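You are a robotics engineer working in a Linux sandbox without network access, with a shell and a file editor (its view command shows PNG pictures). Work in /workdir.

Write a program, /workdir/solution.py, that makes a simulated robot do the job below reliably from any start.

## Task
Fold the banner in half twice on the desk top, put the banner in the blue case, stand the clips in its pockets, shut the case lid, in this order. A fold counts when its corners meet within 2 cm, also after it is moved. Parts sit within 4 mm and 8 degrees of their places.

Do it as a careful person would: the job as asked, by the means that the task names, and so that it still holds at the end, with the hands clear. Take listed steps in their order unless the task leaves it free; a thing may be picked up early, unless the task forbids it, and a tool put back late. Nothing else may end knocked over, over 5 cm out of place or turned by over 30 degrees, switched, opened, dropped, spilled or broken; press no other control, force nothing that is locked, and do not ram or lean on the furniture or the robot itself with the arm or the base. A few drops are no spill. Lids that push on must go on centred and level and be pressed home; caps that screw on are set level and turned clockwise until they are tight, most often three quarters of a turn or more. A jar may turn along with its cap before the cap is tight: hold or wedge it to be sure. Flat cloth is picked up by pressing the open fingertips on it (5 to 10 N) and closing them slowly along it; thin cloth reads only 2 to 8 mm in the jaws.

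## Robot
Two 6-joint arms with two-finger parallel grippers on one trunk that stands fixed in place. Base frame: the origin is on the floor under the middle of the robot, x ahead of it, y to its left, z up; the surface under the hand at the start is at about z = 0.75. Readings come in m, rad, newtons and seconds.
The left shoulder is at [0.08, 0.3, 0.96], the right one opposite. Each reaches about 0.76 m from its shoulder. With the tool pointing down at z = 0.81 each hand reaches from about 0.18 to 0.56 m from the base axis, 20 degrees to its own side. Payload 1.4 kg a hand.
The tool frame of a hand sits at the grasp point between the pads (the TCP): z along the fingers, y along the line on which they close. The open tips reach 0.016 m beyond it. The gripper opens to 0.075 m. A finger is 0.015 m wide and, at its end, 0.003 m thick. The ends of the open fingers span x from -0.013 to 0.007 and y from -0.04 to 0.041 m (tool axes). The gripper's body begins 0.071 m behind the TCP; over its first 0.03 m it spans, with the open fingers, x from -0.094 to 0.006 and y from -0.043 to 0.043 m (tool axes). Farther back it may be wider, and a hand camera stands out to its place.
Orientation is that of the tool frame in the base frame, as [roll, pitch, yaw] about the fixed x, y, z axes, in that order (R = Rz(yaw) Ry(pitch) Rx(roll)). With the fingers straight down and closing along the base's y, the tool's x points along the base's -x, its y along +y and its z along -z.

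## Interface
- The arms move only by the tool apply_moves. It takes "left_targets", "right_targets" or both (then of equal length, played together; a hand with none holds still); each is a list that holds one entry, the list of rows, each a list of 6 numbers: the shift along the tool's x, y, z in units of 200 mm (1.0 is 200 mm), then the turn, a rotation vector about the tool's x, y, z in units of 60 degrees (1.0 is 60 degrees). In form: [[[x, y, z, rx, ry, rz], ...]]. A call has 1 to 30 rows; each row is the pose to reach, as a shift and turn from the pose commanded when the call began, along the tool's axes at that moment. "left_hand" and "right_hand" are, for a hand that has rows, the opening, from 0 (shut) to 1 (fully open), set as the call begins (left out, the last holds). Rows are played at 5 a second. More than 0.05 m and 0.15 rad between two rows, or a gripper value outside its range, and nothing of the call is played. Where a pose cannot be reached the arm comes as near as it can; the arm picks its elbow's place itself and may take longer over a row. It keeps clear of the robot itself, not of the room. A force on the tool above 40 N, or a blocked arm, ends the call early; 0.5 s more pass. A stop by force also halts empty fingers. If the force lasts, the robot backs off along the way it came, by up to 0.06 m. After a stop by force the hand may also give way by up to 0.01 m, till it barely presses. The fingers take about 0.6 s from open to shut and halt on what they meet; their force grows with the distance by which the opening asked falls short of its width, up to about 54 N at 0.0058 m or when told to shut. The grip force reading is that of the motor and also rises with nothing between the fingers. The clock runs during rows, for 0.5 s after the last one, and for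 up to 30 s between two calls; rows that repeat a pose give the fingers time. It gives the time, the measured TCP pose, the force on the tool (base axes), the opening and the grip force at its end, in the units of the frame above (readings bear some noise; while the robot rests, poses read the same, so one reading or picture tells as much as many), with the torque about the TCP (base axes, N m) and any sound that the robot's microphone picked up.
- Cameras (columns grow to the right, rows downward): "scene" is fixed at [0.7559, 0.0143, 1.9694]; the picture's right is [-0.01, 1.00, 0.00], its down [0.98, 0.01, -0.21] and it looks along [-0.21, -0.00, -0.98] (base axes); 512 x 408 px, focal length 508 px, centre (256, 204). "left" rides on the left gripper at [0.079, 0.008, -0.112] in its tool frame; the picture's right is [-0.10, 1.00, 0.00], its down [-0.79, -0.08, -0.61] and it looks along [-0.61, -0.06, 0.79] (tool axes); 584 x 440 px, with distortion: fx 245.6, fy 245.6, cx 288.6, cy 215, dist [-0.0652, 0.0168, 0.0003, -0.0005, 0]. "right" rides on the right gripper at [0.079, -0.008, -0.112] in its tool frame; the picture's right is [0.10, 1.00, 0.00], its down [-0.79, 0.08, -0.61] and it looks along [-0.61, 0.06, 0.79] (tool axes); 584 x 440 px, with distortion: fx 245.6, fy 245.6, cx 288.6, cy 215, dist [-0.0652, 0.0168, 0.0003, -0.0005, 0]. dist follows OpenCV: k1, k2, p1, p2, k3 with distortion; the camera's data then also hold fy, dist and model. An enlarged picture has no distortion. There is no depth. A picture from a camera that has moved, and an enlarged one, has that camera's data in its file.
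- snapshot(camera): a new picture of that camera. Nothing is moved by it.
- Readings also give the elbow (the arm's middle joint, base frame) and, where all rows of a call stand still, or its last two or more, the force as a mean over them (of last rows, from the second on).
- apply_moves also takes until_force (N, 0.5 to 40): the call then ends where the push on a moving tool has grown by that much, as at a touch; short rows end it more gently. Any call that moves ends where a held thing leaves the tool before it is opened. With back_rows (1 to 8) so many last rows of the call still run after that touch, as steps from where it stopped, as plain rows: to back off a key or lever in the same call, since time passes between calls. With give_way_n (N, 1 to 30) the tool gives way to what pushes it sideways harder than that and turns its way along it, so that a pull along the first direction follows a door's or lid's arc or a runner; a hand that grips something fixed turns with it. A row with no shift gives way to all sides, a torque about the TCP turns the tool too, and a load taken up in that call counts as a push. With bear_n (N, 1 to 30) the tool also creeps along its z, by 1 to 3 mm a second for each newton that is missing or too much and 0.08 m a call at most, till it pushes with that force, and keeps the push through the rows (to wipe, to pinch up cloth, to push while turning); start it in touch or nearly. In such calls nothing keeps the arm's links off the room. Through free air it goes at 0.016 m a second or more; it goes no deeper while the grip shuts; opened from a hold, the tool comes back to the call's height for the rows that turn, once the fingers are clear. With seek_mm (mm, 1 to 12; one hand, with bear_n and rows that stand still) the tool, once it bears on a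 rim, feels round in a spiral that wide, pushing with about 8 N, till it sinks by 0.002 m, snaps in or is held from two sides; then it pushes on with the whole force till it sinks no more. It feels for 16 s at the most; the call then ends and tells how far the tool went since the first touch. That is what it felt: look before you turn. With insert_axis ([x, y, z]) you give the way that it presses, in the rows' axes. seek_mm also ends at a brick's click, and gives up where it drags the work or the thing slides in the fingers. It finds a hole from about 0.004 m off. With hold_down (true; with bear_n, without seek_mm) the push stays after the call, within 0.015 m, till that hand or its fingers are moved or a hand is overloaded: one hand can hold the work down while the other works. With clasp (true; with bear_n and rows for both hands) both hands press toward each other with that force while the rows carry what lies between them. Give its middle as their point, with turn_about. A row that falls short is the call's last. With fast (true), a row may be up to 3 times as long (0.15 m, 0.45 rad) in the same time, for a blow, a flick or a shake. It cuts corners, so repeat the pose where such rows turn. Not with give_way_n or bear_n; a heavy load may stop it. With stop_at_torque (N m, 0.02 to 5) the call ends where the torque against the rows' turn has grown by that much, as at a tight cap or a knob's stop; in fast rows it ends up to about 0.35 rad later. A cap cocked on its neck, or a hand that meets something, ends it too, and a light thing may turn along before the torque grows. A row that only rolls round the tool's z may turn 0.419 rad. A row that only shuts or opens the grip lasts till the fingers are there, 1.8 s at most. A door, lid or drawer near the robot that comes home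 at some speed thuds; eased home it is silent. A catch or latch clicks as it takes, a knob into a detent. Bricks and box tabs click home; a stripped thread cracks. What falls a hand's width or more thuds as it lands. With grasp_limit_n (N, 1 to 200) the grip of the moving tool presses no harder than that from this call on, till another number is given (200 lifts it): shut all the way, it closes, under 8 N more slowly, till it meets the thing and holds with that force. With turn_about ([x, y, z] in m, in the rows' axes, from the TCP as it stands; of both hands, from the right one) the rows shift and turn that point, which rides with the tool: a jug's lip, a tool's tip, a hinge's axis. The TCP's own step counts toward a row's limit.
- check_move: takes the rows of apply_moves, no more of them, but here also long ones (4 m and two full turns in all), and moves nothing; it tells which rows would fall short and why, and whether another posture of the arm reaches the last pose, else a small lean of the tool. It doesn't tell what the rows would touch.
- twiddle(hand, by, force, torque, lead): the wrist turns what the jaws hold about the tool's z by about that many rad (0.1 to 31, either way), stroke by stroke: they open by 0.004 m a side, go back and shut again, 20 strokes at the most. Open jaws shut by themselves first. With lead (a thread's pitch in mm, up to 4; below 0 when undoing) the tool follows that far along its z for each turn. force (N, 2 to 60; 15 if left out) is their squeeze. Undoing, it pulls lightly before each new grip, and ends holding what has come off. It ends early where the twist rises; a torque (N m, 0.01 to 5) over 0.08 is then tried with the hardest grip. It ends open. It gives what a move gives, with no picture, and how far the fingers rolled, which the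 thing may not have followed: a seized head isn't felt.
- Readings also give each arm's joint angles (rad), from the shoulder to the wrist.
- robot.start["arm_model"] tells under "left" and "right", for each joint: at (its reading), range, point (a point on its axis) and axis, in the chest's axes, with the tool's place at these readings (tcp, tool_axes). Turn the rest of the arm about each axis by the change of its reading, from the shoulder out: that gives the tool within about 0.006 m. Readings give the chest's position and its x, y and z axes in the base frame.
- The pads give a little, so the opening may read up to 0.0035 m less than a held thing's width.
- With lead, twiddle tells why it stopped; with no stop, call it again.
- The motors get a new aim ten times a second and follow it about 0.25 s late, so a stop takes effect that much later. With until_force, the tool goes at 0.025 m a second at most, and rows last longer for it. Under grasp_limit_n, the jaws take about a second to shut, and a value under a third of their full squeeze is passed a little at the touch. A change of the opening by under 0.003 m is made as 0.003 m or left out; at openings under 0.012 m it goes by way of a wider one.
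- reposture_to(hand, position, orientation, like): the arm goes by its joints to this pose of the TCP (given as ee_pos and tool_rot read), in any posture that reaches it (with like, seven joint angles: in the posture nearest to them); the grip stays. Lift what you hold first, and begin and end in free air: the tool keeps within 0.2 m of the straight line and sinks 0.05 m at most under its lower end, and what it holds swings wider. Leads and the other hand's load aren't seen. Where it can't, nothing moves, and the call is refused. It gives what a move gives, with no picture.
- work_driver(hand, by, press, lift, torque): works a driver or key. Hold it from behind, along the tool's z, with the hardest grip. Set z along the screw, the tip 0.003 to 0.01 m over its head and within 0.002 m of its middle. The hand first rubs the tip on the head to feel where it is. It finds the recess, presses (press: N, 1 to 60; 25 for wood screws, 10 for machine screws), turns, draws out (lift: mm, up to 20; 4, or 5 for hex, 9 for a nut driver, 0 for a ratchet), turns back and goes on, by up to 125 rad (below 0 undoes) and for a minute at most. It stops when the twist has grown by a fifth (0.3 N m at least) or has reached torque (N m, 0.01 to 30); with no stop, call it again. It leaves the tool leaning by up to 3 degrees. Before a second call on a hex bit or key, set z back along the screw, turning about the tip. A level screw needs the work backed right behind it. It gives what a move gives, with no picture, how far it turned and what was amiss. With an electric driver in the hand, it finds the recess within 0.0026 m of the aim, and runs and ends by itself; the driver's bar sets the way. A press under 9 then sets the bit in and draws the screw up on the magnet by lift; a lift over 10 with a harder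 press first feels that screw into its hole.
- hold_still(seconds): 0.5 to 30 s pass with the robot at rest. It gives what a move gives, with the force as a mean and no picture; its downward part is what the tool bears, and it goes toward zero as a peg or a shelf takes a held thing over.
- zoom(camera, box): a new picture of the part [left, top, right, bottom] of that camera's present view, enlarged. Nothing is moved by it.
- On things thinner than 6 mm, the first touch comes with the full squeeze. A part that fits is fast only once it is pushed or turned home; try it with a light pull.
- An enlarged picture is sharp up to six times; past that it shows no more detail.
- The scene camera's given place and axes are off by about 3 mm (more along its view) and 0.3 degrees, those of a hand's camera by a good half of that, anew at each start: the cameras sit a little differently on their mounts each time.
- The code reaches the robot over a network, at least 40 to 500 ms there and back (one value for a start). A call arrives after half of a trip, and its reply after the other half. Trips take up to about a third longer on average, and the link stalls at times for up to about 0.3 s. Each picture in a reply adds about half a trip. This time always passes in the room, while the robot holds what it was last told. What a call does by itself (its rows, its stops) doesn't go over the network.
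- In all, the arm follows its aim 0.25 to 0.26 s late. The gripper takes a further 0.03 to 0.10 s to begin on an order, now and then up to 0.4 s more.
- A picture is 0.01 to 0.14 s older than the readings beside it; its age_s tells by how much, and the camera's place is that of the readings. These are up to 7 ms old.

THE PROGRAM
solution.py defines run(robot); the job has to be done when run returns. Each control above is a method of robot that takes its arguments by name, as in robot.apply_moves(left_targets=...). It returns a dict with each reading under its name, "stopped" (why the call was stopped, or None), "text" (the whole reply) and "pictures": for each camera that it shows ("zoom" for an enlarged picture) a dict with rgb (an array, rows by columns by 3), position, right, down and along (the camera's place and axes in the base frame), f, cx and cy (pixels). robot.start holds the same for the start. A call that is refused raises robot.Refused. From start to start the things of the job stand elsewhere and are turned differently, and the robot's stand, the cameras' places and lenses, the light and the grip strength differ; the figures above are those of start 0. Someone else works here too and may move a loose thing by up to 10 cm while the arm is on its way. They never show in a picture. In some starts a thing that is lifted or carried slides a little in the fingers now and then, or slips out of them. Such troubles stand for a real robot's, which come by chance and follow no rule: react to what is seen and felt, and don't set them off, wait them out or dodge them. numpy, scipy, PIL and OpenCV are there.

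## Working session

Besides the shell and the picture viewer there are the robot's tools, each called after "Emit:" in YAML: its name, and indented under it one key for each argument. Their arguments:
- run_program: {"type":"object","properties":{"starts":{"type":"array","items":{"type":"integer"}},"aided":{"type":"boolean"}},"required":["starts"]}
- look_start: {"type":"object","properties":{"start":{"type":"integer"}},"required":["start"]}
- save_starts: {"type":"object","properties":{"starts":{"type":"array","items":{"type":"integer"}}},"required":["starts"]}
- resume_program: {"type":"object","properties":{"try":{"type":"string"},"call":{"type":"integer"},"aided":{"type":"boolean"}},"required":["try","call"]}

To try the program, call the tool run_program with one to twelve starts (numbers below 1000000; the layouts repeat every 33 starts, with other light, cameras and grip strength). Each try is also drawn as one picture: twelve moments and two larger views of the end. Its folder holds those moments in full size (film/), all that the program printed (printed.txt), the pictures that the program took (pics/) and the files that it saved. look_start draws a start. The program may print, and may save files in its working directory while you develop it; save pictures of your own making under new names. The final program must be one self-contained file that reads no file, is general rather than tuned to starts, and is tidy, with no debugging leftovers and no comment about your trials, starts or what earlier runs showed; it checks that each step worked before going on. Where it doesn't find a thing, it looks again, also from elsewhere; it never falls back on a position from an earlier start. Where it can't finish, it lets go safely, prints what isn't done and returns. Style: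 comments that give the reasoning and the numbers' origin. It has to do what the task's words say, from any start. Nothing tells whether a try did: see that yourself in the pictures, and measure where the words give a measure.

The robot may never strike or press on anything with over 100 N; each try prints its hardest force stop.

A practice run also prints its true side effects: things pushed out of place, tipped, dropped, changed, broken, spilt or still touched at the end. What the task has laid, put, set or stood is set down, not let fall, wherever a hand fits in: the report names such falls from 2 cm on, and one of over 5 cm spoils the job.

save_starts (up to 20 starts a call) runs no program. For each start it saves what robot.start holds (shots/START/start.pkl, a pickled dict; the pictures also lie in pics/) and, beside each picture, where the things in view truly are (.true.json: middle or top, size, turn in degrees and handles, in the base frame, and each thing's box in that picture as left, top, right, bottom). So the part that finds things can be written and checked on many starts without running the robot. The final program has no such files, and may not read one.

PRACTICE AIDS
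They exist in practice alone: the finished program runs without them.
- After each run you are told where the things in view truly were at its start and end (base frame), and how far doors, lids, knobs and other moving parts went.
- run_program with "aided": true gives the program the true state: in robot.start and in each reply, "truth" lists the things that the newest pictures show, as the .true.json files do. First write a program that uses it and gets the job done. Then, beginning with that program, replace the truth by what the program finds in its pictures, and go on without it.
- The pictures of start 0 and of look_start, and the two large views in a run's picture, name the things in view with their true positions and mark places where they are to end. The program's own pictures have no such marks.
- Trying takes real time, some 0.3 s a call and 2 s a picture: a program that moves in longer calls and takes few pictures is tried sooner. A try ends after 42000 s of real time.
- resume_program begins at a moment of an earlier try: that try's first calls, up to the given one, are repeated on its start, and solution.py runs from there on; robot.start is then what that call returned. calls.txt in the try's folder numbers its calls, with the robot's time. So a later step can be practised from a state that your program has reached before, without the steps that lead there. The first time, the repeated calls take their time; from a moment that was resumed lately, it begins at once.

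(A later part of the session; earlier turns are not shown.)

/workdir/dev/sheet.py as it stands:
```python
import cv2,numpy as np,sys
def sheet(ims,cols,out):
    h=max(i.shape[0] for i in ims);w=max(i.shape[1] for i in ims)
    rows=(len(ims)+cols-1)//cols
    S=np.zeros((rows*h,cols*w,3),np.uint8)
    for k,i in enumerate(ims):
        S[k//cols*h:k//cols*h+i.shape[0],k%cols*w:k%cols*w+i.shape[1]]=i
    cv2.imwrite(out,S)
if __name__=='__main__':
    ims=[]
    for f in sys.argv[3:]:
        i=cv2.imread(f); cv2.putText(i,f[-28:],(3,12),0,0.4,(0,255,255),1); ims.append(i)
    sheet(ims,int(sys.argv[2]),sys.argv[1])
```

View /workdir/v/b.png

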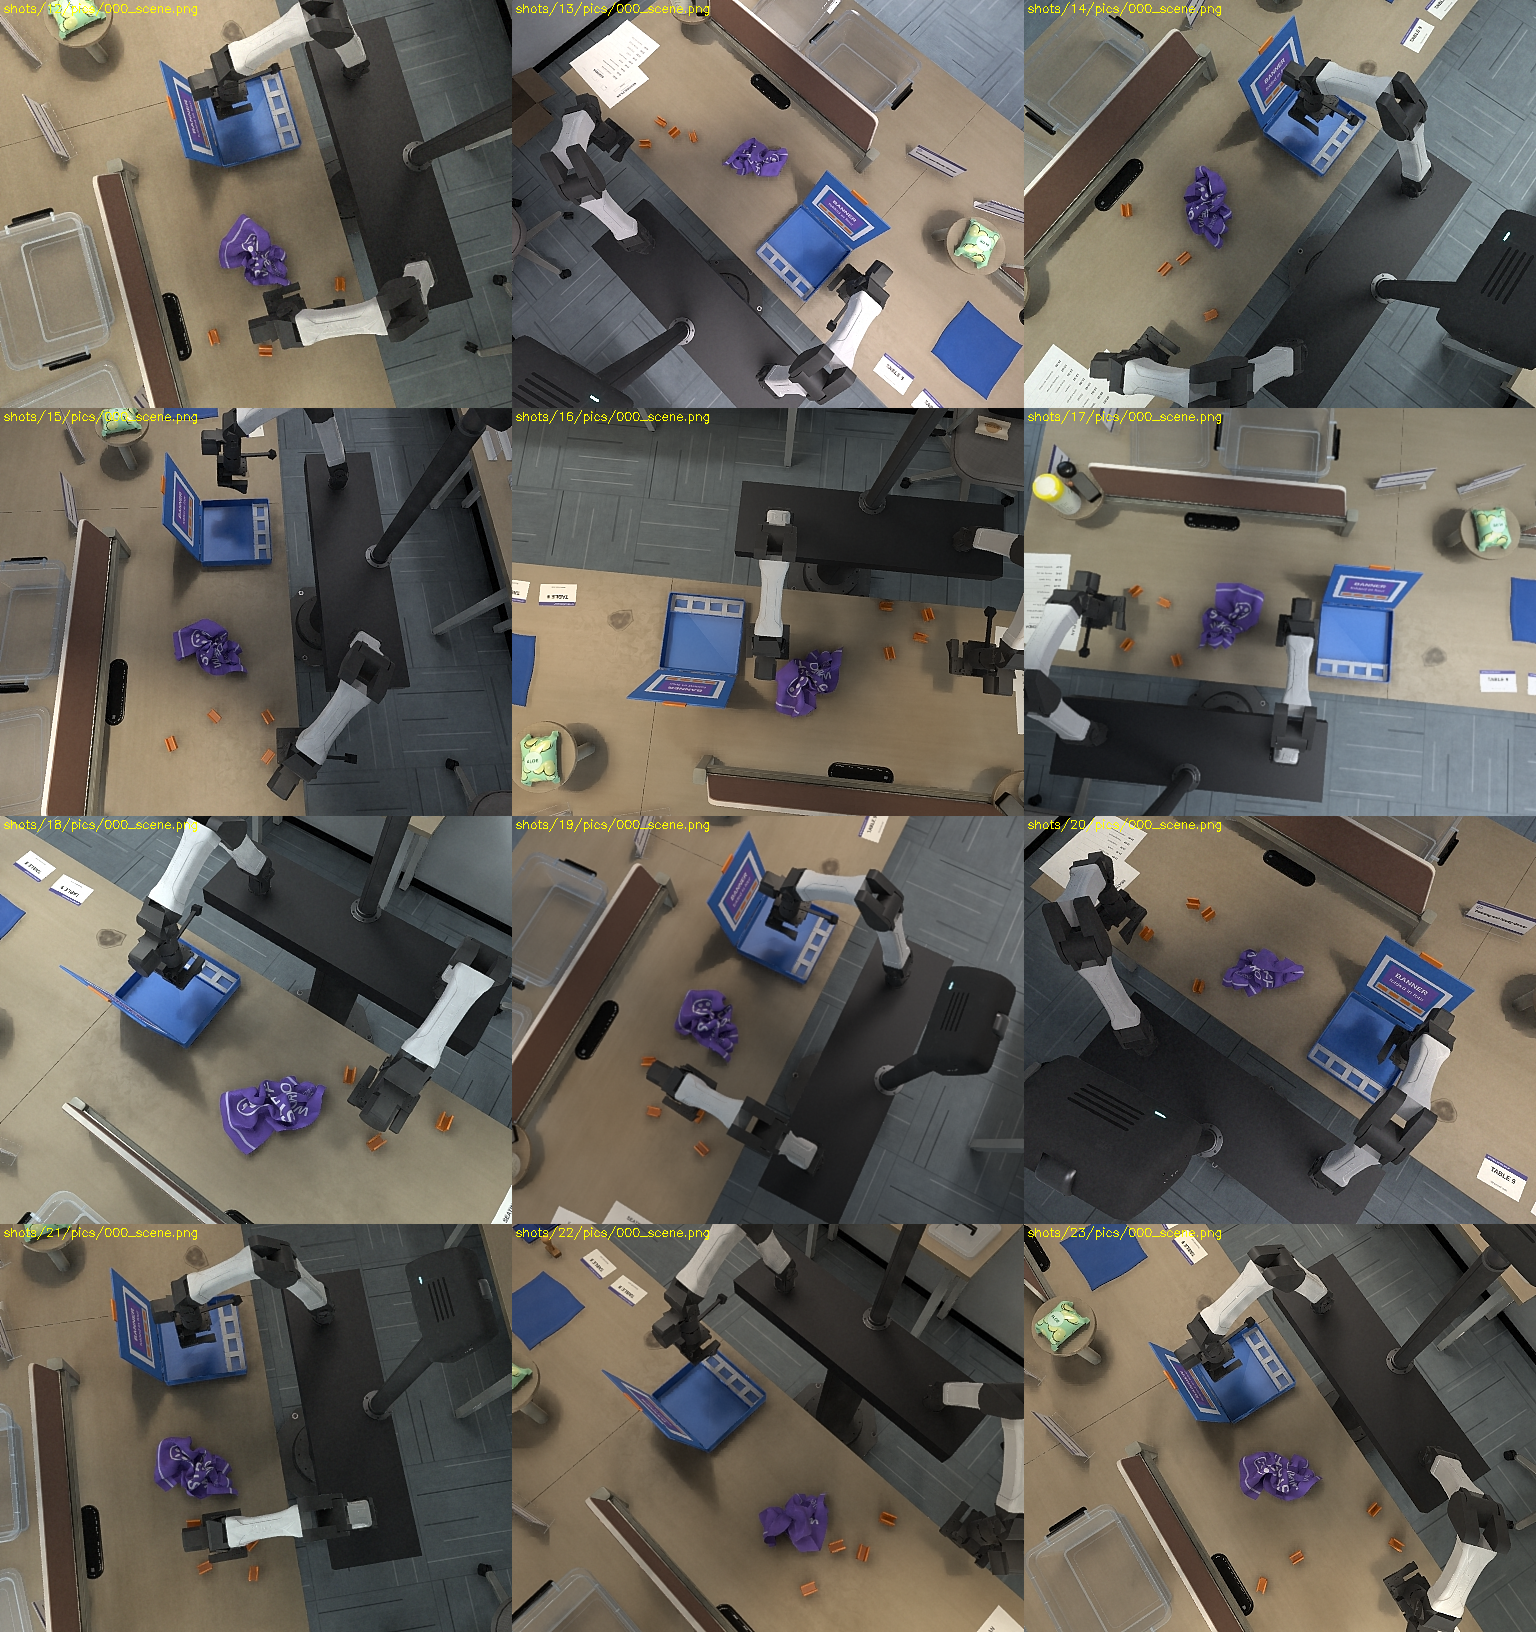

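View /workdir/v/c.png

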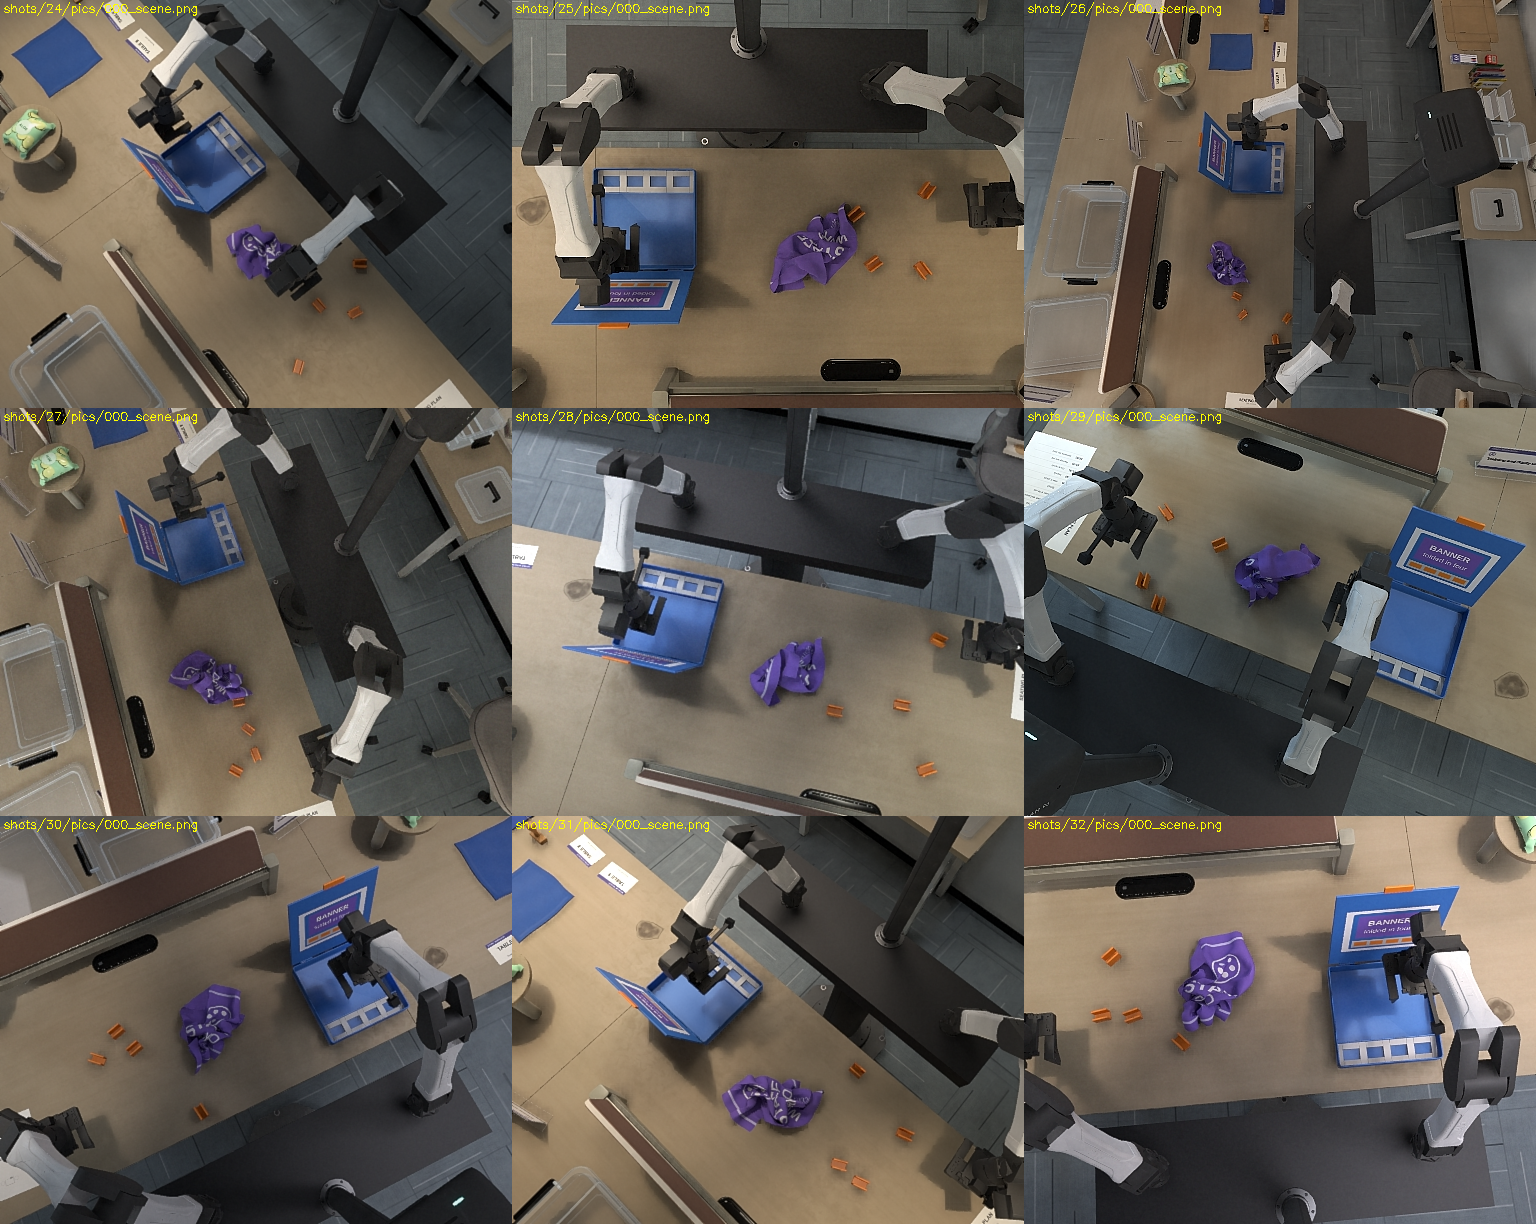

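```bash
cd /workdir
cat > dev/base0.py <<'E'
import numpy as np, cv2, pickle, time
from scipy.spatial.transform import Rotation as Rot
DOWN=np.array([[-1.,0,0],[0,1,0],[0,0,-1]])
def rz(a): return Rot.from_euler('z',a).as_matrix()
def ry(a): return Rot.from_euler('y',a).as_matrix()
def rx(a): return Rot.from_euler('x',a).as_matrix()
def orient(yaw,tilt=0,head=0):
    ax=np.array([np.sin(head),-np.cos(head),0])
    return Rot.from_rotvec(ax*tilt).as_matrix()@rz(yaw)@DOWN
class Bot:
    def __init__(s,robot):
        s.r=robot; s.last=robot.start
        s.cmd={h:s.pose(h) for h in('left','right')}
        s.n=0
    def pose(s,h):
        return np.array(s.last[h+'_ee_pos']),Rot.from_euler('xyz',s.last[h+'_tool_rot']).as_matrix()
    def rows(s,h,path):
        p0,R0=s.cmd[h]
        return [list(R0.T@(p-p0)/0.2)+list(Rot.from_matrix(R0.T@R).as_rotvec()/(np.pi/3)) for p,R in path]
    def play(s,paths,grip={},**kw):
        a={}
        for h,p in paths.items(): a[h+'_targets']=[[[float(x) for x in r] for r in s.rows(h,p)]]
        for h,g in grip.items(): a[h+'_hand']=g
        t=time.time()
        s.last=s.r.apply_moves(**a,**kw)
        for h,p in paths.items(): s.cmd[h]=p[-1]
        return s.last
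    def go(s,goals,step=0.04,rstep=0.13,grip={},hold=0,**kw):
        n=1
        for h,(p,R) in goals.items():
            p0,R0=s.cmd[h]
            n=max(n,int(np.ceil(np.linalg.norm(np.array(p)-p0)/step)),int(np.ceil(Rot.from_matrix(R0.T@R).magnitude()/rstep)))
        P={}
        for h,(p,R) in goals.items():
            p0,R0=s.cmd[h]; w=Rot.from_matrix(R0.T@R).as_rotvec()
            P[h]=[(p0+(np.array(p)-p0)*k/n,R0@Rot.from_rotvec(w*k/n).as_matrix()) for k in list(range(1,n+1))+[n]*hold]
        for i in range(0,n+hold,30):
            r=s.play({h:v[i:i+30] for h,v in P.items()},grip,**kw)
        return r
    def show(s,tag=''):
        for h in('left','right'):
            p,R=s.pose(h)
            print(tag,h,'p',p,'err',np.round((p-s.cmd[h][0])*1000,1),'rerr',np.round(np.degrees(Rot.from_matrix(R@s.cmd[h][1].T).as_rotvec()),1),'F',s.last[h+'_force'],'gap',s.last[h+'_finger_gap'],s.last[h+'_grasp_force'],s.last['stopped'],s.last['time'])
def proj(c,p):
    d=np.array(p)-c['position']; z=d@c['along']
    return np.array([c['cx']+c['f']*(d@c['right'])/z,c['cy']+c['f']*(d@c['down'])/z])
def zoom_at(b,p,half):
    c=b.r.start['pictures']['scene'] if not hasattr(b,'scene') else b.scene
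    u=proj(c,p); r=half*c['f']/((np.array(p)-c['position'])@c['along'])
    box=[max(0,int(u[0]-r)),max(0,int(u[1]-r)),min(512,int(u[0]+r)),min(408,int(u[1]+r))]
    return b.r.zoom(camera='scene',box=box)
def thing(r,name): return [t for t in r['truth'] if t['name']==name]
E
cat > dev/e1.py <<'E'
def run(robot):
    b=Bot(robot)
    print(robot.start.keys()); print(robot.start['truth'])
    print([m for m in dir(robot) if not m.startswith('_')])
    T=robot.start
    r=b.go({'left':([0.25,0.55,0.95],orient(0.7)),'right':([0.25,-0.55,0.95],orient(-0.7))})
    print(r['text']); print(r['pictures'].keys()); b.show()
    r=zoom_at(b,thing(T,'banner')[0]['centre'],0.17); print(r['text'],r.keys(),{k:(v if k!='rgb' else v.shape) for k,v in r['pictures']['zoom'].items()})
    c=np.array(thing(T,'blue case')[0]['centre'])
    zoom_at(b,c,0.17)
    zoom_at(b,c+[-0.1,0.05,0],0.08)
    zoom_at(b,thing(T,'orange banner clip')[1]['centre'],0.08)
    r=b.go({'right':(c+[-0.08,0.03,0.07],orient(0)),'left':(np.array(thing(T,'orange banner clip')[3]['centre'])+[0,0,0.06],orient(0))}); b.show()
    r=robot.snapshot(camera='right'); print(r['text'])
    r=robot.snapshot(camera='left')
    r=robot.zoom(camera='left',box=[200,60,420,260]);print(r['text'],{k:(v if k!='rgb' else v.shape) for k,v in r['pictures']['zoom'].items()})
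    print(r['truth'])
E
cat dev/base0.py dev/e1.py > solution.py
```

```text
(no output)
```

Emit:
run_program:
  starts: [0]
  aided: true

```text
start 0: the program ran to its end; ended at 8 s after 9 calls; force stops 0; side effects: none; picture: runs/004_start0/film.png
truly, at the start (base frame, m): banner middle [0.558, 0.104, 0.769], its own corners [[0.41, 0.13, 0.774], [0.492, 0.093, 0.751], [0.665, 0.091, 0.751], [0.648, 0.201, 0.751]], 28% lying open; desk top top [0.535, 0.01, 0.75], turned -90.0 degrees; banner case top [0.466, -0.315, 0.754], turned -90.0 degrees; orange banner clip middle [0.506, 0.49, 0.765], turned -175.0 degrees; orange banner clip middle [0.563, 0.251, 0.765], turned 34.0 degrees; orange banner clip middle [0.606, 0.327, 0.765], turned -106.0 degrees; orange banner clip middle [0.433, 0.323, 0.765], turned -97.0 degrees; case lid middle [0.601, -0.315, 0.924], turned to 105.0 degrees (shut 0.0, open 105.0); blue case middle [0.435, -0.315, 0.772], turned -90.0 degrees
truly, at the end (base frame, m): banner middle [0.558, 0.104, 0.769], its own corners [[0.41, 0.13, 0.774], [0.492, 0.093, 0.751], [0.665, 0.091, 0.751], [0.648, 0.201, 0.751]], 28% lying open; desk top top [0.535, 0.01, 0.75], turned -90.0 degrees; banner case top [0.466, -0.315, 0.754], turned -90.0 degrees; orange banner clip middle [0.506, 0.49, 0.765], turned -175.0 degrees; orange banner clip middle [0.563, 0.251, 0.765], turned 34.0 degrees; orange banner clip middle [0.606, 0.327, 0.765], turned -106.0 degrees; orange banner clip middle [0.424, 0.422, 0.765], turned -94.0 degrees; case lid middle [0.601, -0.315, 0.924], turned to 105.0 degrees (shut 0.0, open 105.0); blue case middle [0.435, -0.315, 0.772], turned -90.0 degrees; right cable flap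 middle [0.842, 0.251, 0.752], turned to -0.0 degrees (shut 0.0, open 100.0)
truly, parts that move: case lid turns from 0 (shut) to 105 (open) degrees: 105 at the start, 105 to 105 on the way, 105 at the end; right cable flap turns from 0 (shut) to 100 (open) degrees: -0 at the start, -0 to -0 on the way, -0 at the end
.85 times; it has an f, cx and cy of its own', 'truth', 'pictures']) {'position': array([0.7559, 0.0143, 1.9694]), 'right': array([-0.0052,  1.    ,  0.    ]), 'down': array([ 0.9767,  0.005 , -0.2145]), 'along': array([-0.2145, -0.0011, -0.9767]), 'f': 1450.6, 'cx': 149.0, 'cy': 128.4, 'age_s': 0.069, 'rgb': (408, 512, 3)}
 left p [0.4287 0.3231 0.8268] err [-4.3  0.1  1.8] rerr [ 0.1  0.1 -0.4] F [-4.7, -1.1, 0.1] gap 0.075 0.0 None 6.9
 right p [ 0.3459 -0.2862  0.8453] err [-9.1 -1.2  3.3] rerr [0.1 1.1 0.8] F [-3.4, -0.1, -0.1] gap 0.075 0.0 None 6.9
taken
2.13 times; it has an f, cx and cy of its own {'position': array([0.3518, 0.3316, 0.9398]), 'right': array([0.1058, 0.9944, 0.0011]), 'down': array([ 0.7848, -0.0841,  0.614 ]), 'along': array([ 0.6106, -0.0641, -0.7893]), 'f': 524.3, 'cx': 243.2, 'cy': 344.8, 'age_s': 0.041, 'rgb': (443, 584, 3)}
[{'name': 'banner', 'centre': [0.558, 0.104, 0.769], 'corners': [[0.41, 0.13, 0.774], [0.481, 0.052, 0.767], [0.683, 0.076, 0.752], [0.678, 0.186, 0.753]], 'top_z': 0.812, 'own_corners': [[0.41, 0.13, 0.774], [0.492, 0.093, 0.751], [0.665, 0.091, 0.751], [0.648, 0.201, 0.751]], 'lies_open': 0.28}, {'name': 'desk top', 'top': [0.535, 0.01, 0.75], 'size': [0.94, 0.55], 'yaw': -90.0}, {'name': 'banner case', 'top': [0.466, -0.315, 0.754], 'size': [0.248, 0.187], 'yaw': -90.0}, {'name': 'orange banner clip', 'centre': [0.506, 0.49, 0.765], 'size': [0.04, 0.025, 0.03], 'yaw': -175.0, 'tilt': 0, 'foot_top_z': [0.75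, 0.78]}, {'name': 'orange banner clip', 'centre': [0.563, 0.251, 0.765], 'size': [0.04, 0.025, 0.03], 'yaw': 34.0, 'tilt': 0, 'foot_top_z': [0.75, 0.78]}, {'name': 'orange banner clip', 'centre': [0.606, 0.327, 0.765], 'size': [0.04, 0.025, 0.03], 'yaw': -106.0, 'tilt': 0, 'foot_top_z': [0.75, 0.78]}, {'name': 'orange banner clip', 'centre': [0.424, 0.422, 0.765], 'size': [0.04, 0.025, 0.03], 'yaw': -94.0, 'tilt': 0, 'foot_top_z': [0.75, 0.78]}, {'name': 'case lid', 'centre': [0.601, -0.315, 0.924], 'handles': [[0.636, -0.315, 1.056]], 'moves': 'turns', 'axis': [0.0, 1.0, 0.0], 'pivot': [0.566, -0.315, 0.796], 'now': 105.0, 'shut_open': [0.0, 105.0]}, {'name': 'blue case', 'centre': [0.435, -0.315, 0.772], 'size': [0.256, 0.256, 0.044], 'yaw': -90.0, 'tilt': 0, 'foot_top_z': [0.75, 0.794]}, {'name': 'right cable flap', 'centre': [0.842, 0.251, 0.752], 'handles': [[0.862, 0.32, 0.755]], 'moves': 'turns', 'axis': [0.0, -1.0, 0.0], 'pivot': [0.822, 0.249, 0.752], 'now': -0.0, 'shut_open': [0.0, 100.0]}]
```

```bash
cd /workdir; ls -R runs/004_start0; cat runs/004_start0/calls.txt; cut -c1-300 runs/004_start0/printed.txt | head -50
```

```text
runs/004_start0:
calls.txt
film
film.png
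pics
printed.txt
solution.py

runs/004_start0/film:
00_0s.png
01_0s.png
02_0s.png
03_7s.png
04_7s.png
05_7s.png
06_7s.png
07_7s.png
08_7s.png
09_8s.png
10_8s.png
11_8s.png

runs/004_start0/pics:
000_left.json
000_left.png
000_right.json
000_right.png
000_scene.json
000_scene.png
002_zoom.json
002_zoom.png
003_zoom.json
003_zoom.png
004_zoom.json
004_zoom.png
005_zoom.json
005_zoom.png
008_right.json
008_right.png
009_left.json
009_left.png
010_zoom.json
010_zoom.png
1 2.3 s apply_moves
2 2.6 s zoom
3 3.1 s zoom
4 3.6 s zoom
5 4.3 s zoom
6 6.9 s apply_moves
7 7.2 s snapshot
8 7.7 s snapshot
9 8.2 s zoom
dict_keys(['stopped', 'text', 'time', 'left_ee_pos', 'left_tool_rot', 'left_force', 'left_ft_torque', 'left_finger_gap', 'left_grasp_force', 'left_joint angles', 'left_elbow', 'right_ee_pos', 'right_tool_rot', 'right_force', 'right_ft_torque', 'right_finger_gap', 'right_grasp_force', 'right_joint an
[{'name': 'banner', 'centre': [0.558, 0.104, 0.769], 'corners': [[0.41, 0.13, 0.774], [0.481, 0.052, 0.767], [0.683, 0.076, 0.752], [0.678, 0.186, 0.753]], 'top_z': 0.812, 'own_corners': [[0.41, 0.13, 0.774], [0.492, 0.093, 0.751], [0.665, 0.091, 0.751], [0.648, 0.201, 0.751]], 'lies_open': 0.28}, {
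['Refused', 'start']
time: 2.3
left_ee_pos: [0.2485, 0.5503, 0.9497]
left_tool_rot: [3.127, 0.024, -2.43]
left_force: [-4.0, -4.0, -2.3]
left_ft_torque: [0.02, -0.06, 0.01]
left_finger_gap: 0.075
left_grasp_force: 0.0
left_joint angles: [-0.895, 0.304, 0.0, 1.592, 1.222, 1.58, -0.183]
left_elbow: [0.1219, 0.377, 1.212]
right_ee_pos: [0.2491, -0.5536, 0.9544]
right_tool_rot: [-3.122, 0.028, 2.427]
right_force: [-2.8, 3.2, -1.0]
right_ft_torque: [-0.06, -0.06, -0.05]
right_finger_gap: 0.075
right_grasp_force: 0.1
right_joint angles: [-0.897, 0.311, 0.0, 1.564, 1.237, 1.585, -0.183]
right_elbow: [0.1229, -0.3792, 1.211]
left joints allow a turn about the tool's z of: [1.92, -2.269]
right joints allow a turn about the tool's z of: [2.269, -1.92]
chest position: [-0.0002, -0.0001, 0.9601]
chest axes: [[1.0, 0.0, 0.0001], [0.0, 1.0, 0.0], [-0.0001, 0.0, 1.0]]
dict_keys([])
 left p [0.2485 0.5503 0.9497] err [-1.5  0.3 -0.3] rerr [ 1.5 -0.5  0.7] F [-4.0, -4.0, -2.3] gap 0.075 0.0 None 2.3
 right p [ 0.2491 -0.5536  0.9544] err [-0.9 -3.6  4.4] rerr [-1.9 -0.5 -0.9] F [-2.8, 3.2, -1.0] gap 0.075 0.1 None 2.3
2.85 times; it has an f, cx and cy of its own dict_keys(['stopped', 'text', '2.85 times; it has an f, cx and cy of its own', 'truth', 'pictures']) {'position': array([0.7559, 0.0143, 1.9694]), 'right': array([-0.0052,  1.    ,  0.    ]), 'down': array([ 0.9767,  0.005 , -0.2145]), 'along': array([-0
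 left p [0.4287 0.3231 0.8268] err [-4.3  0.1  1.8] rerr [ 0.1  0.1 -0.4] F [-4.7, -1.1, 0.1] gap 0.075 0.0 None 6.9
 right p [ 0.3459 -0.2862  0.8453] err [-9.1 -1.2  3.3] rerr [0.1 1.1 0.8] F [-3.4, -0.1, -0.1] gap 0.075 0.0 None 6.9
taken
2.13 times; it has an f, cx and cy of its own {'position': array([0.3518, 0.3316, 0.9398]), 'right': array([0.1058, 0.9944, 0.0011]), 'down': array([ 0.7848, -0.0841,  0.614 ]), 'along': array([ 0.6106, -0.0641, -0.7893]), 'f': 524.3, 'cx': 243.2, 'cy': 344.8, 'age_s': 0.041, 'rgb': (443, 584, 3)}
[{'name': 'banner', 'centre': [0.558, 0.104, 0.769], 'corners': [[0.41, 0.13, 0.774], [0.481, 0.052, 0.767], [0.683, 0.076, 0.752], [0.678, 0.186, 0.753]], 'top_z': 0.812, 'own_corners': [[0.41, 0.13, 0.774], [0.492, 0.093, 0.751], [0.665, 0.091, 0.751], [0.648, 0.201, 0.751]], 'lies_open': 0.28}, {
```

```bash
cd /workdir; P=runs/004_start0/pics; python3 dev/sheet.py v/a.png 3 $P/00[2-5]_zoom.png $P/008_right.png $P/009_left.png
```

```text
(no output)
```

View /workdir/v/a.png

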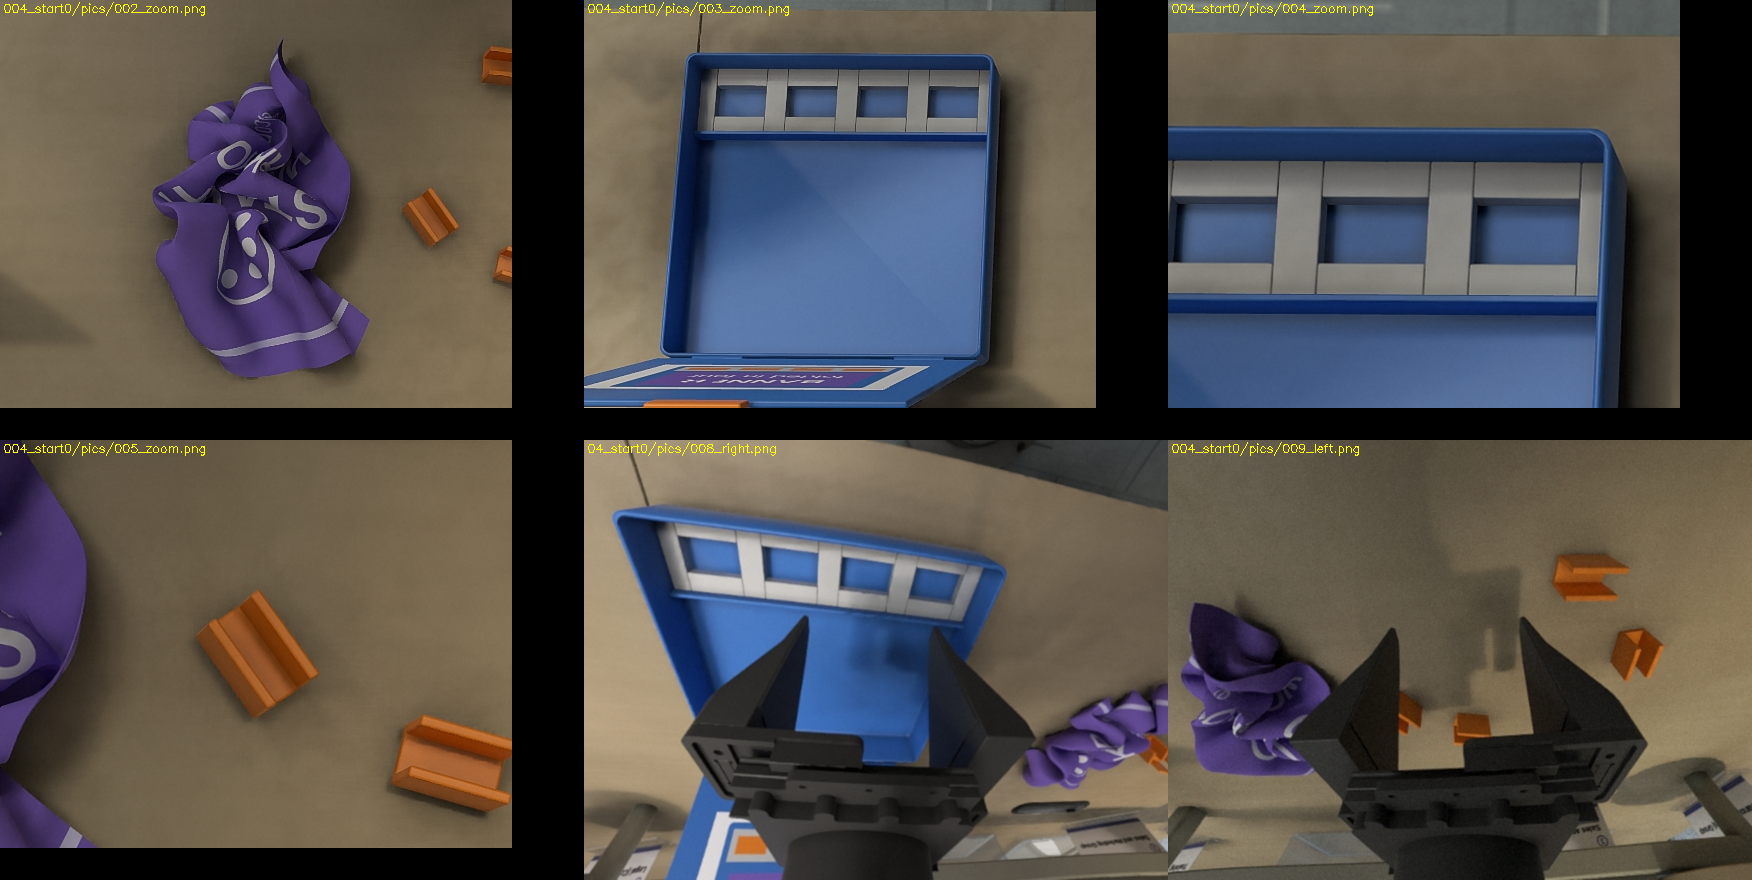

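```bash
cd /workdir; cat > dev/e2.py <<'E'
def ban(r):
    t=thing(r,'banner')
    if t: print('  ban',t[0]['own_corners'],t[0]['lies_open'],t[0]['top_z'])
def run(robot):
    b=Bot(robot)
    t0=time.time()
    c=np.array(thing(robot.start,'banner')[0]['own_corners'][0])
    R=orient(-0.2)
    b.go({'left':([c[0]+0.01,c[1],0.86],R),'right':([0.3,-0.25,0.95],orient(0))},grip={'left':0.6}); b.show()
    robot.snapshot(camera='left')
    b.go({'left':([c[0]+0.01,c[1],0.772],R)},step=0.02,hold=1); b.show()
    robot.snapshot(camera='left')
    b.go({'left':b.cmd['left']},grip={'left':0.0},hold=4); b.show()
    robot.snapshot(camera='left')
    for z,x,tilt in((0.9,0.42,0),(1.05,0.42,0.3),(1.2,0.45,0.9),(1.3,0.45,1.2)):
        b.go({'left':([x,0.1,z],orient(-0.2,tilt,-0.4))},hold=1); b.show()
        ban(robot.snapshot(camera='scene'))
    b.go({'right':([0.3,-0.15,1.0],orient(0.8,0.5,0.8))},hold=1); b.show()
    ban(robot.snapshot(camera='right'))
    ban(robot.snapshot(camera='left'))
    print(time.time()-t0)
E
cat dev/base0.py dev/e2.py > solution.py
```

```text
(no output)
```

Emit:
run_program:
  starts: [0]
  aided: true

```text
start 0: the program ran to its end; ended at 21 s after 17 calls; force stops 0; side effects: banner is still touched; picture: runs/005_start0/film.png
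truly, at the start (base frame, m): banner middle [0.558, 0.104, 0.769], its own corners [[0.41, 0.13, 0.774], [0.492, 0.093, 0.751], [0.665, 0.091, 0.751], [0.648, 0.201, 0.751]], 28% lying open; desk top top [0.535, 0.01, 0.75], turned -90.0 degrees; banner case top [0.466, -0.315, 0.754], turned -90.0 degrees; orange banner clip middle [0.506, 0.49, 0.765], turned -175.0 degrees; orange banner clip middle [0.563, 0.251, 0.765], turned 34.0 degrees; orange banner clip middle [0.606, 0.327, 0.765], turned -106.0 degrees; orange banner clip middle [0.433, 0.323, 0.765], turned -97.0 degrees; case lid middle [0.601, -0.315, 0.924], turned to 105.0 degrees (shut 0.0, open 105.0); blue case middle [0.435, -0.315, 0.772], turned -90.0 degrees
truly, at the end (base frame, m): banner middle [0.472, 0.094, 1.094], its own corners [[0.442, 0.096, 1.289], [0.453, 0.114, 1.056], [0.495, 0.029, 0.868], [0.409, 0.157, 0.977]], 11% lying open; desk top top [0.535, 0.01, 0.75], turned -90.0 degrees; banner case top [0.466, -0.315, 0.754], turned -90.0 degrees; orange banner clip middle [0.506, 0.49, 0.765], turned -175.0 degrees; orange banner clip middle [0.563, 0.251, 0.765], turned 34.0 degrees; orange banner clip middle [0.606, 0.327, 0.765], turned -106.0 degrees; orange banner clip middle [0.433, 0.323, 0.765], turned -97.0 degrees; case lid middle [0.601, -0.315, 0.924], turned to 105.0 degrees (shut 0.0, open 105.0); blue case middle [0.435, -0.315, 0.772], turned -90.0 degrees
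truly, parts that move: case lid turns from 0 (shut) to 105 (open) degrees: 105 at the start, 105 to 105 on the way, 105 at the end; right cable flap turns from 0 (shut) to 100 (open) degrees: -0 at the start, -0 to -0 on the way, -0 at the end
 gap 0.0451 0.0 None 1.7
 right p [ 0.3062 -0.2533  0.9504] err [ 6.2 -3.3  0.4] rerr [-0.2 -1.1  0.9] F [4.1, -0.5, 2.1] gap 0.075 0.1 None 1.7
 left p [0.4228 0.1275 0.7779] err [ 2.8 -2.5  5.9] rerr [-0.4 -0.5 -0.4] F [0.1, -0.6, 0.8] gap 0.0451 0.0 None 4.2
 right p [ 0.3047 -0.253   0.9501] err [ 4.7 -3.   0.1] rerr [-0.2 -0.8  0.4] F [3.3, 0.9, 1.9] gap 0.075 0.1 None 4.2
 left p [0.423  0.1274 0.7767] err [ 3.  -2.6  4.7] rerr [-0.5 -0.7 -0.3] F [0.6, -1.5, 1.3] gap 0.0015 53.6 None 7.0
 right p [ 0.3045 -0.253   0.95  ] err [ 4.5 -3.   0. ] rerr [-0.2 -0.7  0.4] F [3.7, -0.7, 0.4] gap 0.075 0.1 None 7.0
 left p [0.4172 0.1038 0.8876] err [ -2.8   3.8 -12.4] rerr [ 0.5  1.2 -0.3] F [-0.2, 0.9, -1.7] gap 0.0015 54.3 None 9.3
 right p [ 0.3043 -0.2529  0.9499] err [ 4.3 -2.9 -0.1] rerr [-0.2 -0.7  0.4] F [3.4, -0.1, 0.5] gap 0.075 0.0 None 9.3
  ban [[0.408, 0.104, 0.879], [0.484, 0.09, 0.753], [0.664, 0.091, 0.751], [0.65, 0.201, 0.751]] 0.29 0.908
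 left p [0.419  0.0991 1.0408] err [-1.  -0.9 -9.2] rerr [ 0.3  0.9 -0.2] F [0.8, 1.0, -1.9] gap 0.0015 54.5 None 11.7
 right p [ 0.3037 -0.253   0.95  ] err [ 3.7 -3.   0. ] rerr [-0.2 -0.7  0.4] F [3.0, -0.1, 0.9] gap 0.075 0.1 None 11.7
  ban [[0.412, 0.098, 1.031], [0.434, 0.126, 0.771], [0.662, 0.094, 0.751], [0.549, 0.217, 0.751]] 0.3 1.054
 left p [0.4415 0.0986 1.1851] err [ -8.5  -1.4 -14.9] rerr [ 0.9  2.6 -0.3] F [-1.1, -0.3, -1.2] gap 0.0015 53.9 None 14.4
 right p [ 0.3035 -0.253   0.9499] err [ 3.5 -3.  -0.1] rerr [-0.2 -0.6  0.4] F [3.7, -0.3, 0.3] gap 0.075 0.0 None 14.4
  ban [[0.438, 0.093, 1.177], [0.446, 0.111, 0.937], [0.529, 0.038, 0.751], [0.394, 0.158, 0.862]] 0.13 1.211
 left p [0.4431 0.101  1.2952] err [-6.9  1.  -4.8] rerr [ 0.1  0.8 -0.5] F [-3.2, 2.0, -5.5] gap 0.0015 54.3 None 16.6
 right p [ 0.3034 -0.2529  0.9499] err [ 3.4 -2.9 -0.1] rerr [-0.2 -0.6  0.4] F [3.4, -0.1, 1.2] gap 0.075 0.0 None 16.6
  ban [[0.442, 0.096, 1.289], [0.451, 0.116, 1.056], [0.481, 0.035, 0.866], [0.407, 0.163, 0.978]] 0.1 1.328
 left p [0.4431 0.101  1.2953] err [-6.9  1.  -4.7] rerr [ 0.2  0.8 -0.4] F [-3.1, 1.4, -4.9] gap 0.0015 53.8 None 19.7
 right p [ 0.3009 -0.1535  1.0003] err [ 0.9 -3.5  0.3] rerr [-1.   0.8 -1.4] F [3.6, 0.1, 2.6] gap 0.075 0.1 None 19.7
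  ban [[0.442, 0.096, 1.289], [0.455, 0.114, 1.056], [0.502, 0.029, 0.868], [0.411, 0.152, 0.976]] 0.11 1.328
  ban [[0.442, 0.096, 1.289], [0.455, 0.113, 1.056], [0.498, 0.031, 0.868], [0.411, 0.156, 0.977]] 0.1 1.328
159.5648922920227
```

```bash
cd /workdir; R=$(ls -d runs/* | tail -1); cat $R/printed.txt; python3 dev/sheet.py v/a.png 3 $(ls $R/pics/*.png | grep -v /000_)
```

```text
 left p [0.4187 0.1297 0.862 ] err [-1.3 -0.3  2. ] rerr [-0.6 -1.1 -0.8] F [-6.5, 1.5, -1.1] gap 0.0451 0.0 None 1.7
 right p [ 0.3062 -0.2533  0.9504] err [ 6.2 -3.3  0.4] rerr [-0.2 -1.1  0.9] F [4.1, -0.5, 2.1] gap 0.075 0.1 None 1.7
 left p [0.4228 0.1275 0.7779] err [ 2.8 -2.5  5.9] rerr [-0.4 -0.5 -0.4] F [0.1, -0.6, 0.8] gap 0.0451 0.0 None 4.2
 right p [ 0.3047 -0.253   0.9501] err [ 4.7 -3.   0.1] rerr [-0.2 -0.8  0.4] F [3.3, 0.9, 1.9] gap 0.075 0.1 None 4.2
 left p [0.423  0.1274 0.7767] err [ 3.  -2.6  4.7] rerr [-0.5 -0.7 -0.3] F [0.6, -1.5, 1.3] gap 0.0015 53.6 None 7.0
 right p [ 0.3045 -0.253   0.95  ] err [ 4.5 -3.   0. ] rerr [-0.2 -0.7  0.4] F [3.7, -0.7, 0.4] gap 0.075 0.1 None 7.0
 left p [0.4172 0.1038 0.8876] err [ -2.8   3.8 -12.4] rerr [ 0.5  1.2 -0.3] F [-0.2, 0.9, -1.7] gap 0.0015 54.3 None 9.3
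 right p [ 0.3043 -0.2529  0.9499] err [ 4.3 -2.9 -0.1] rerr [-0.2 -0.7  0.4] F [3.4, -0.1, 0.5] gap 0.075 0.0 None 9.3
  ban [[0.408, 0.104, 0.879], [0.484, 0.09, 0.753], [0.664, 0.091, 0.751], [0.65, 0.201, 0.751]] 0.29 0.908
 left p [0.419  0.0991 1.0408] err [-1.  -0.9 -9.2] rerr [ 0.3  0.9 -0.2] F [0.8, 1.0, -1.9] gap 0.0015 54.5 None 11.7
 right p [ 0.3037 -0.253   0.95  ] err [ 3.7 -3.   0. ] rerr [-0.2 -0.7  0.4] F [3.0, -0.1, 0.9] gap 0.075 0.1 None 11.7
  ban [[0.412, 0.098, 1.031], [0.434, 0.126, 0.771], [0.662, 0.094, 0.751], [0.549, 0.217, 0.751]] 0.3 1.054
 left p [0.4415 0.0986 1.1851] err [ -8.5  -1.4 -14.9] rerr [ 0.9  2.6 -0.3] F [-1.1, -0.3, -1.2] gap 0.0015 53.9 None 14.4
 right p [ 0.3035 -0.253   0.9499] err [ 3.5 -3.  -0.1] rerr [-0.2 -0.6  0.4] F [3.7, -0.3, 0.3] gap 0.075 0.0 None 14.4
  ban [[0.438, 0.093, 1.177], [0.446, 0.111, 0.937], [0.529, 0.038, 0.751], [0.394, 0.158, 0.862]] 0.13 1.211
 left p [0.4431 0.101  1.2952] err [-6.9  1.  -4.8] rerr [ 0.1  0.8 -0.5] F [-3.2, 2.0, -5.5] gap 0.0015 54.3 None 16.6
 right p [ 0.3034 -0.2529  0.9499] err [ 3.4 -2.9 -0.1] rerr [-0.2 -0.6  0.4] F [3.4, -0.1, 1.2] gap 0.075 0.0 None 16.6
  ban [[0.442, 0.096, 1.289], [0.451, 0.116, 1.056], [0.481, 0.035, 0.866], [0.407, 0.163, 0.978]] 0.1 1.328
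 left p [0.4431 0.101  1.2953] err [-6.9  1.  -4.7] rerr [ 0.2  0.8 -0.4] F [-3.1, 1.4, -4.9] gap 0.0015 53.8 None 19.7
 right p [ 0.3009 -0.1535  1.0003] err [ 0.9 -3.5  0.3] rerr [-1.   0.8 -1.4] F [3.6, 0.1, 2.6] gap 0.075 0.1 None 19.7
  ban [[0.442, 0.096, 1.289], [0.455, 0.114, 1.056], [0.502, 0.029, 0.868], [0.411, 0.152, 0.976]] 0.11 1.328
  ban [[0.442, 0.096, 1.289], [0.455, 0.113, 1.056], [0.498, 0.031, 0.868], [0.411, 0.156, 0.977]] 0.1 1.328
159.5648922920227
```

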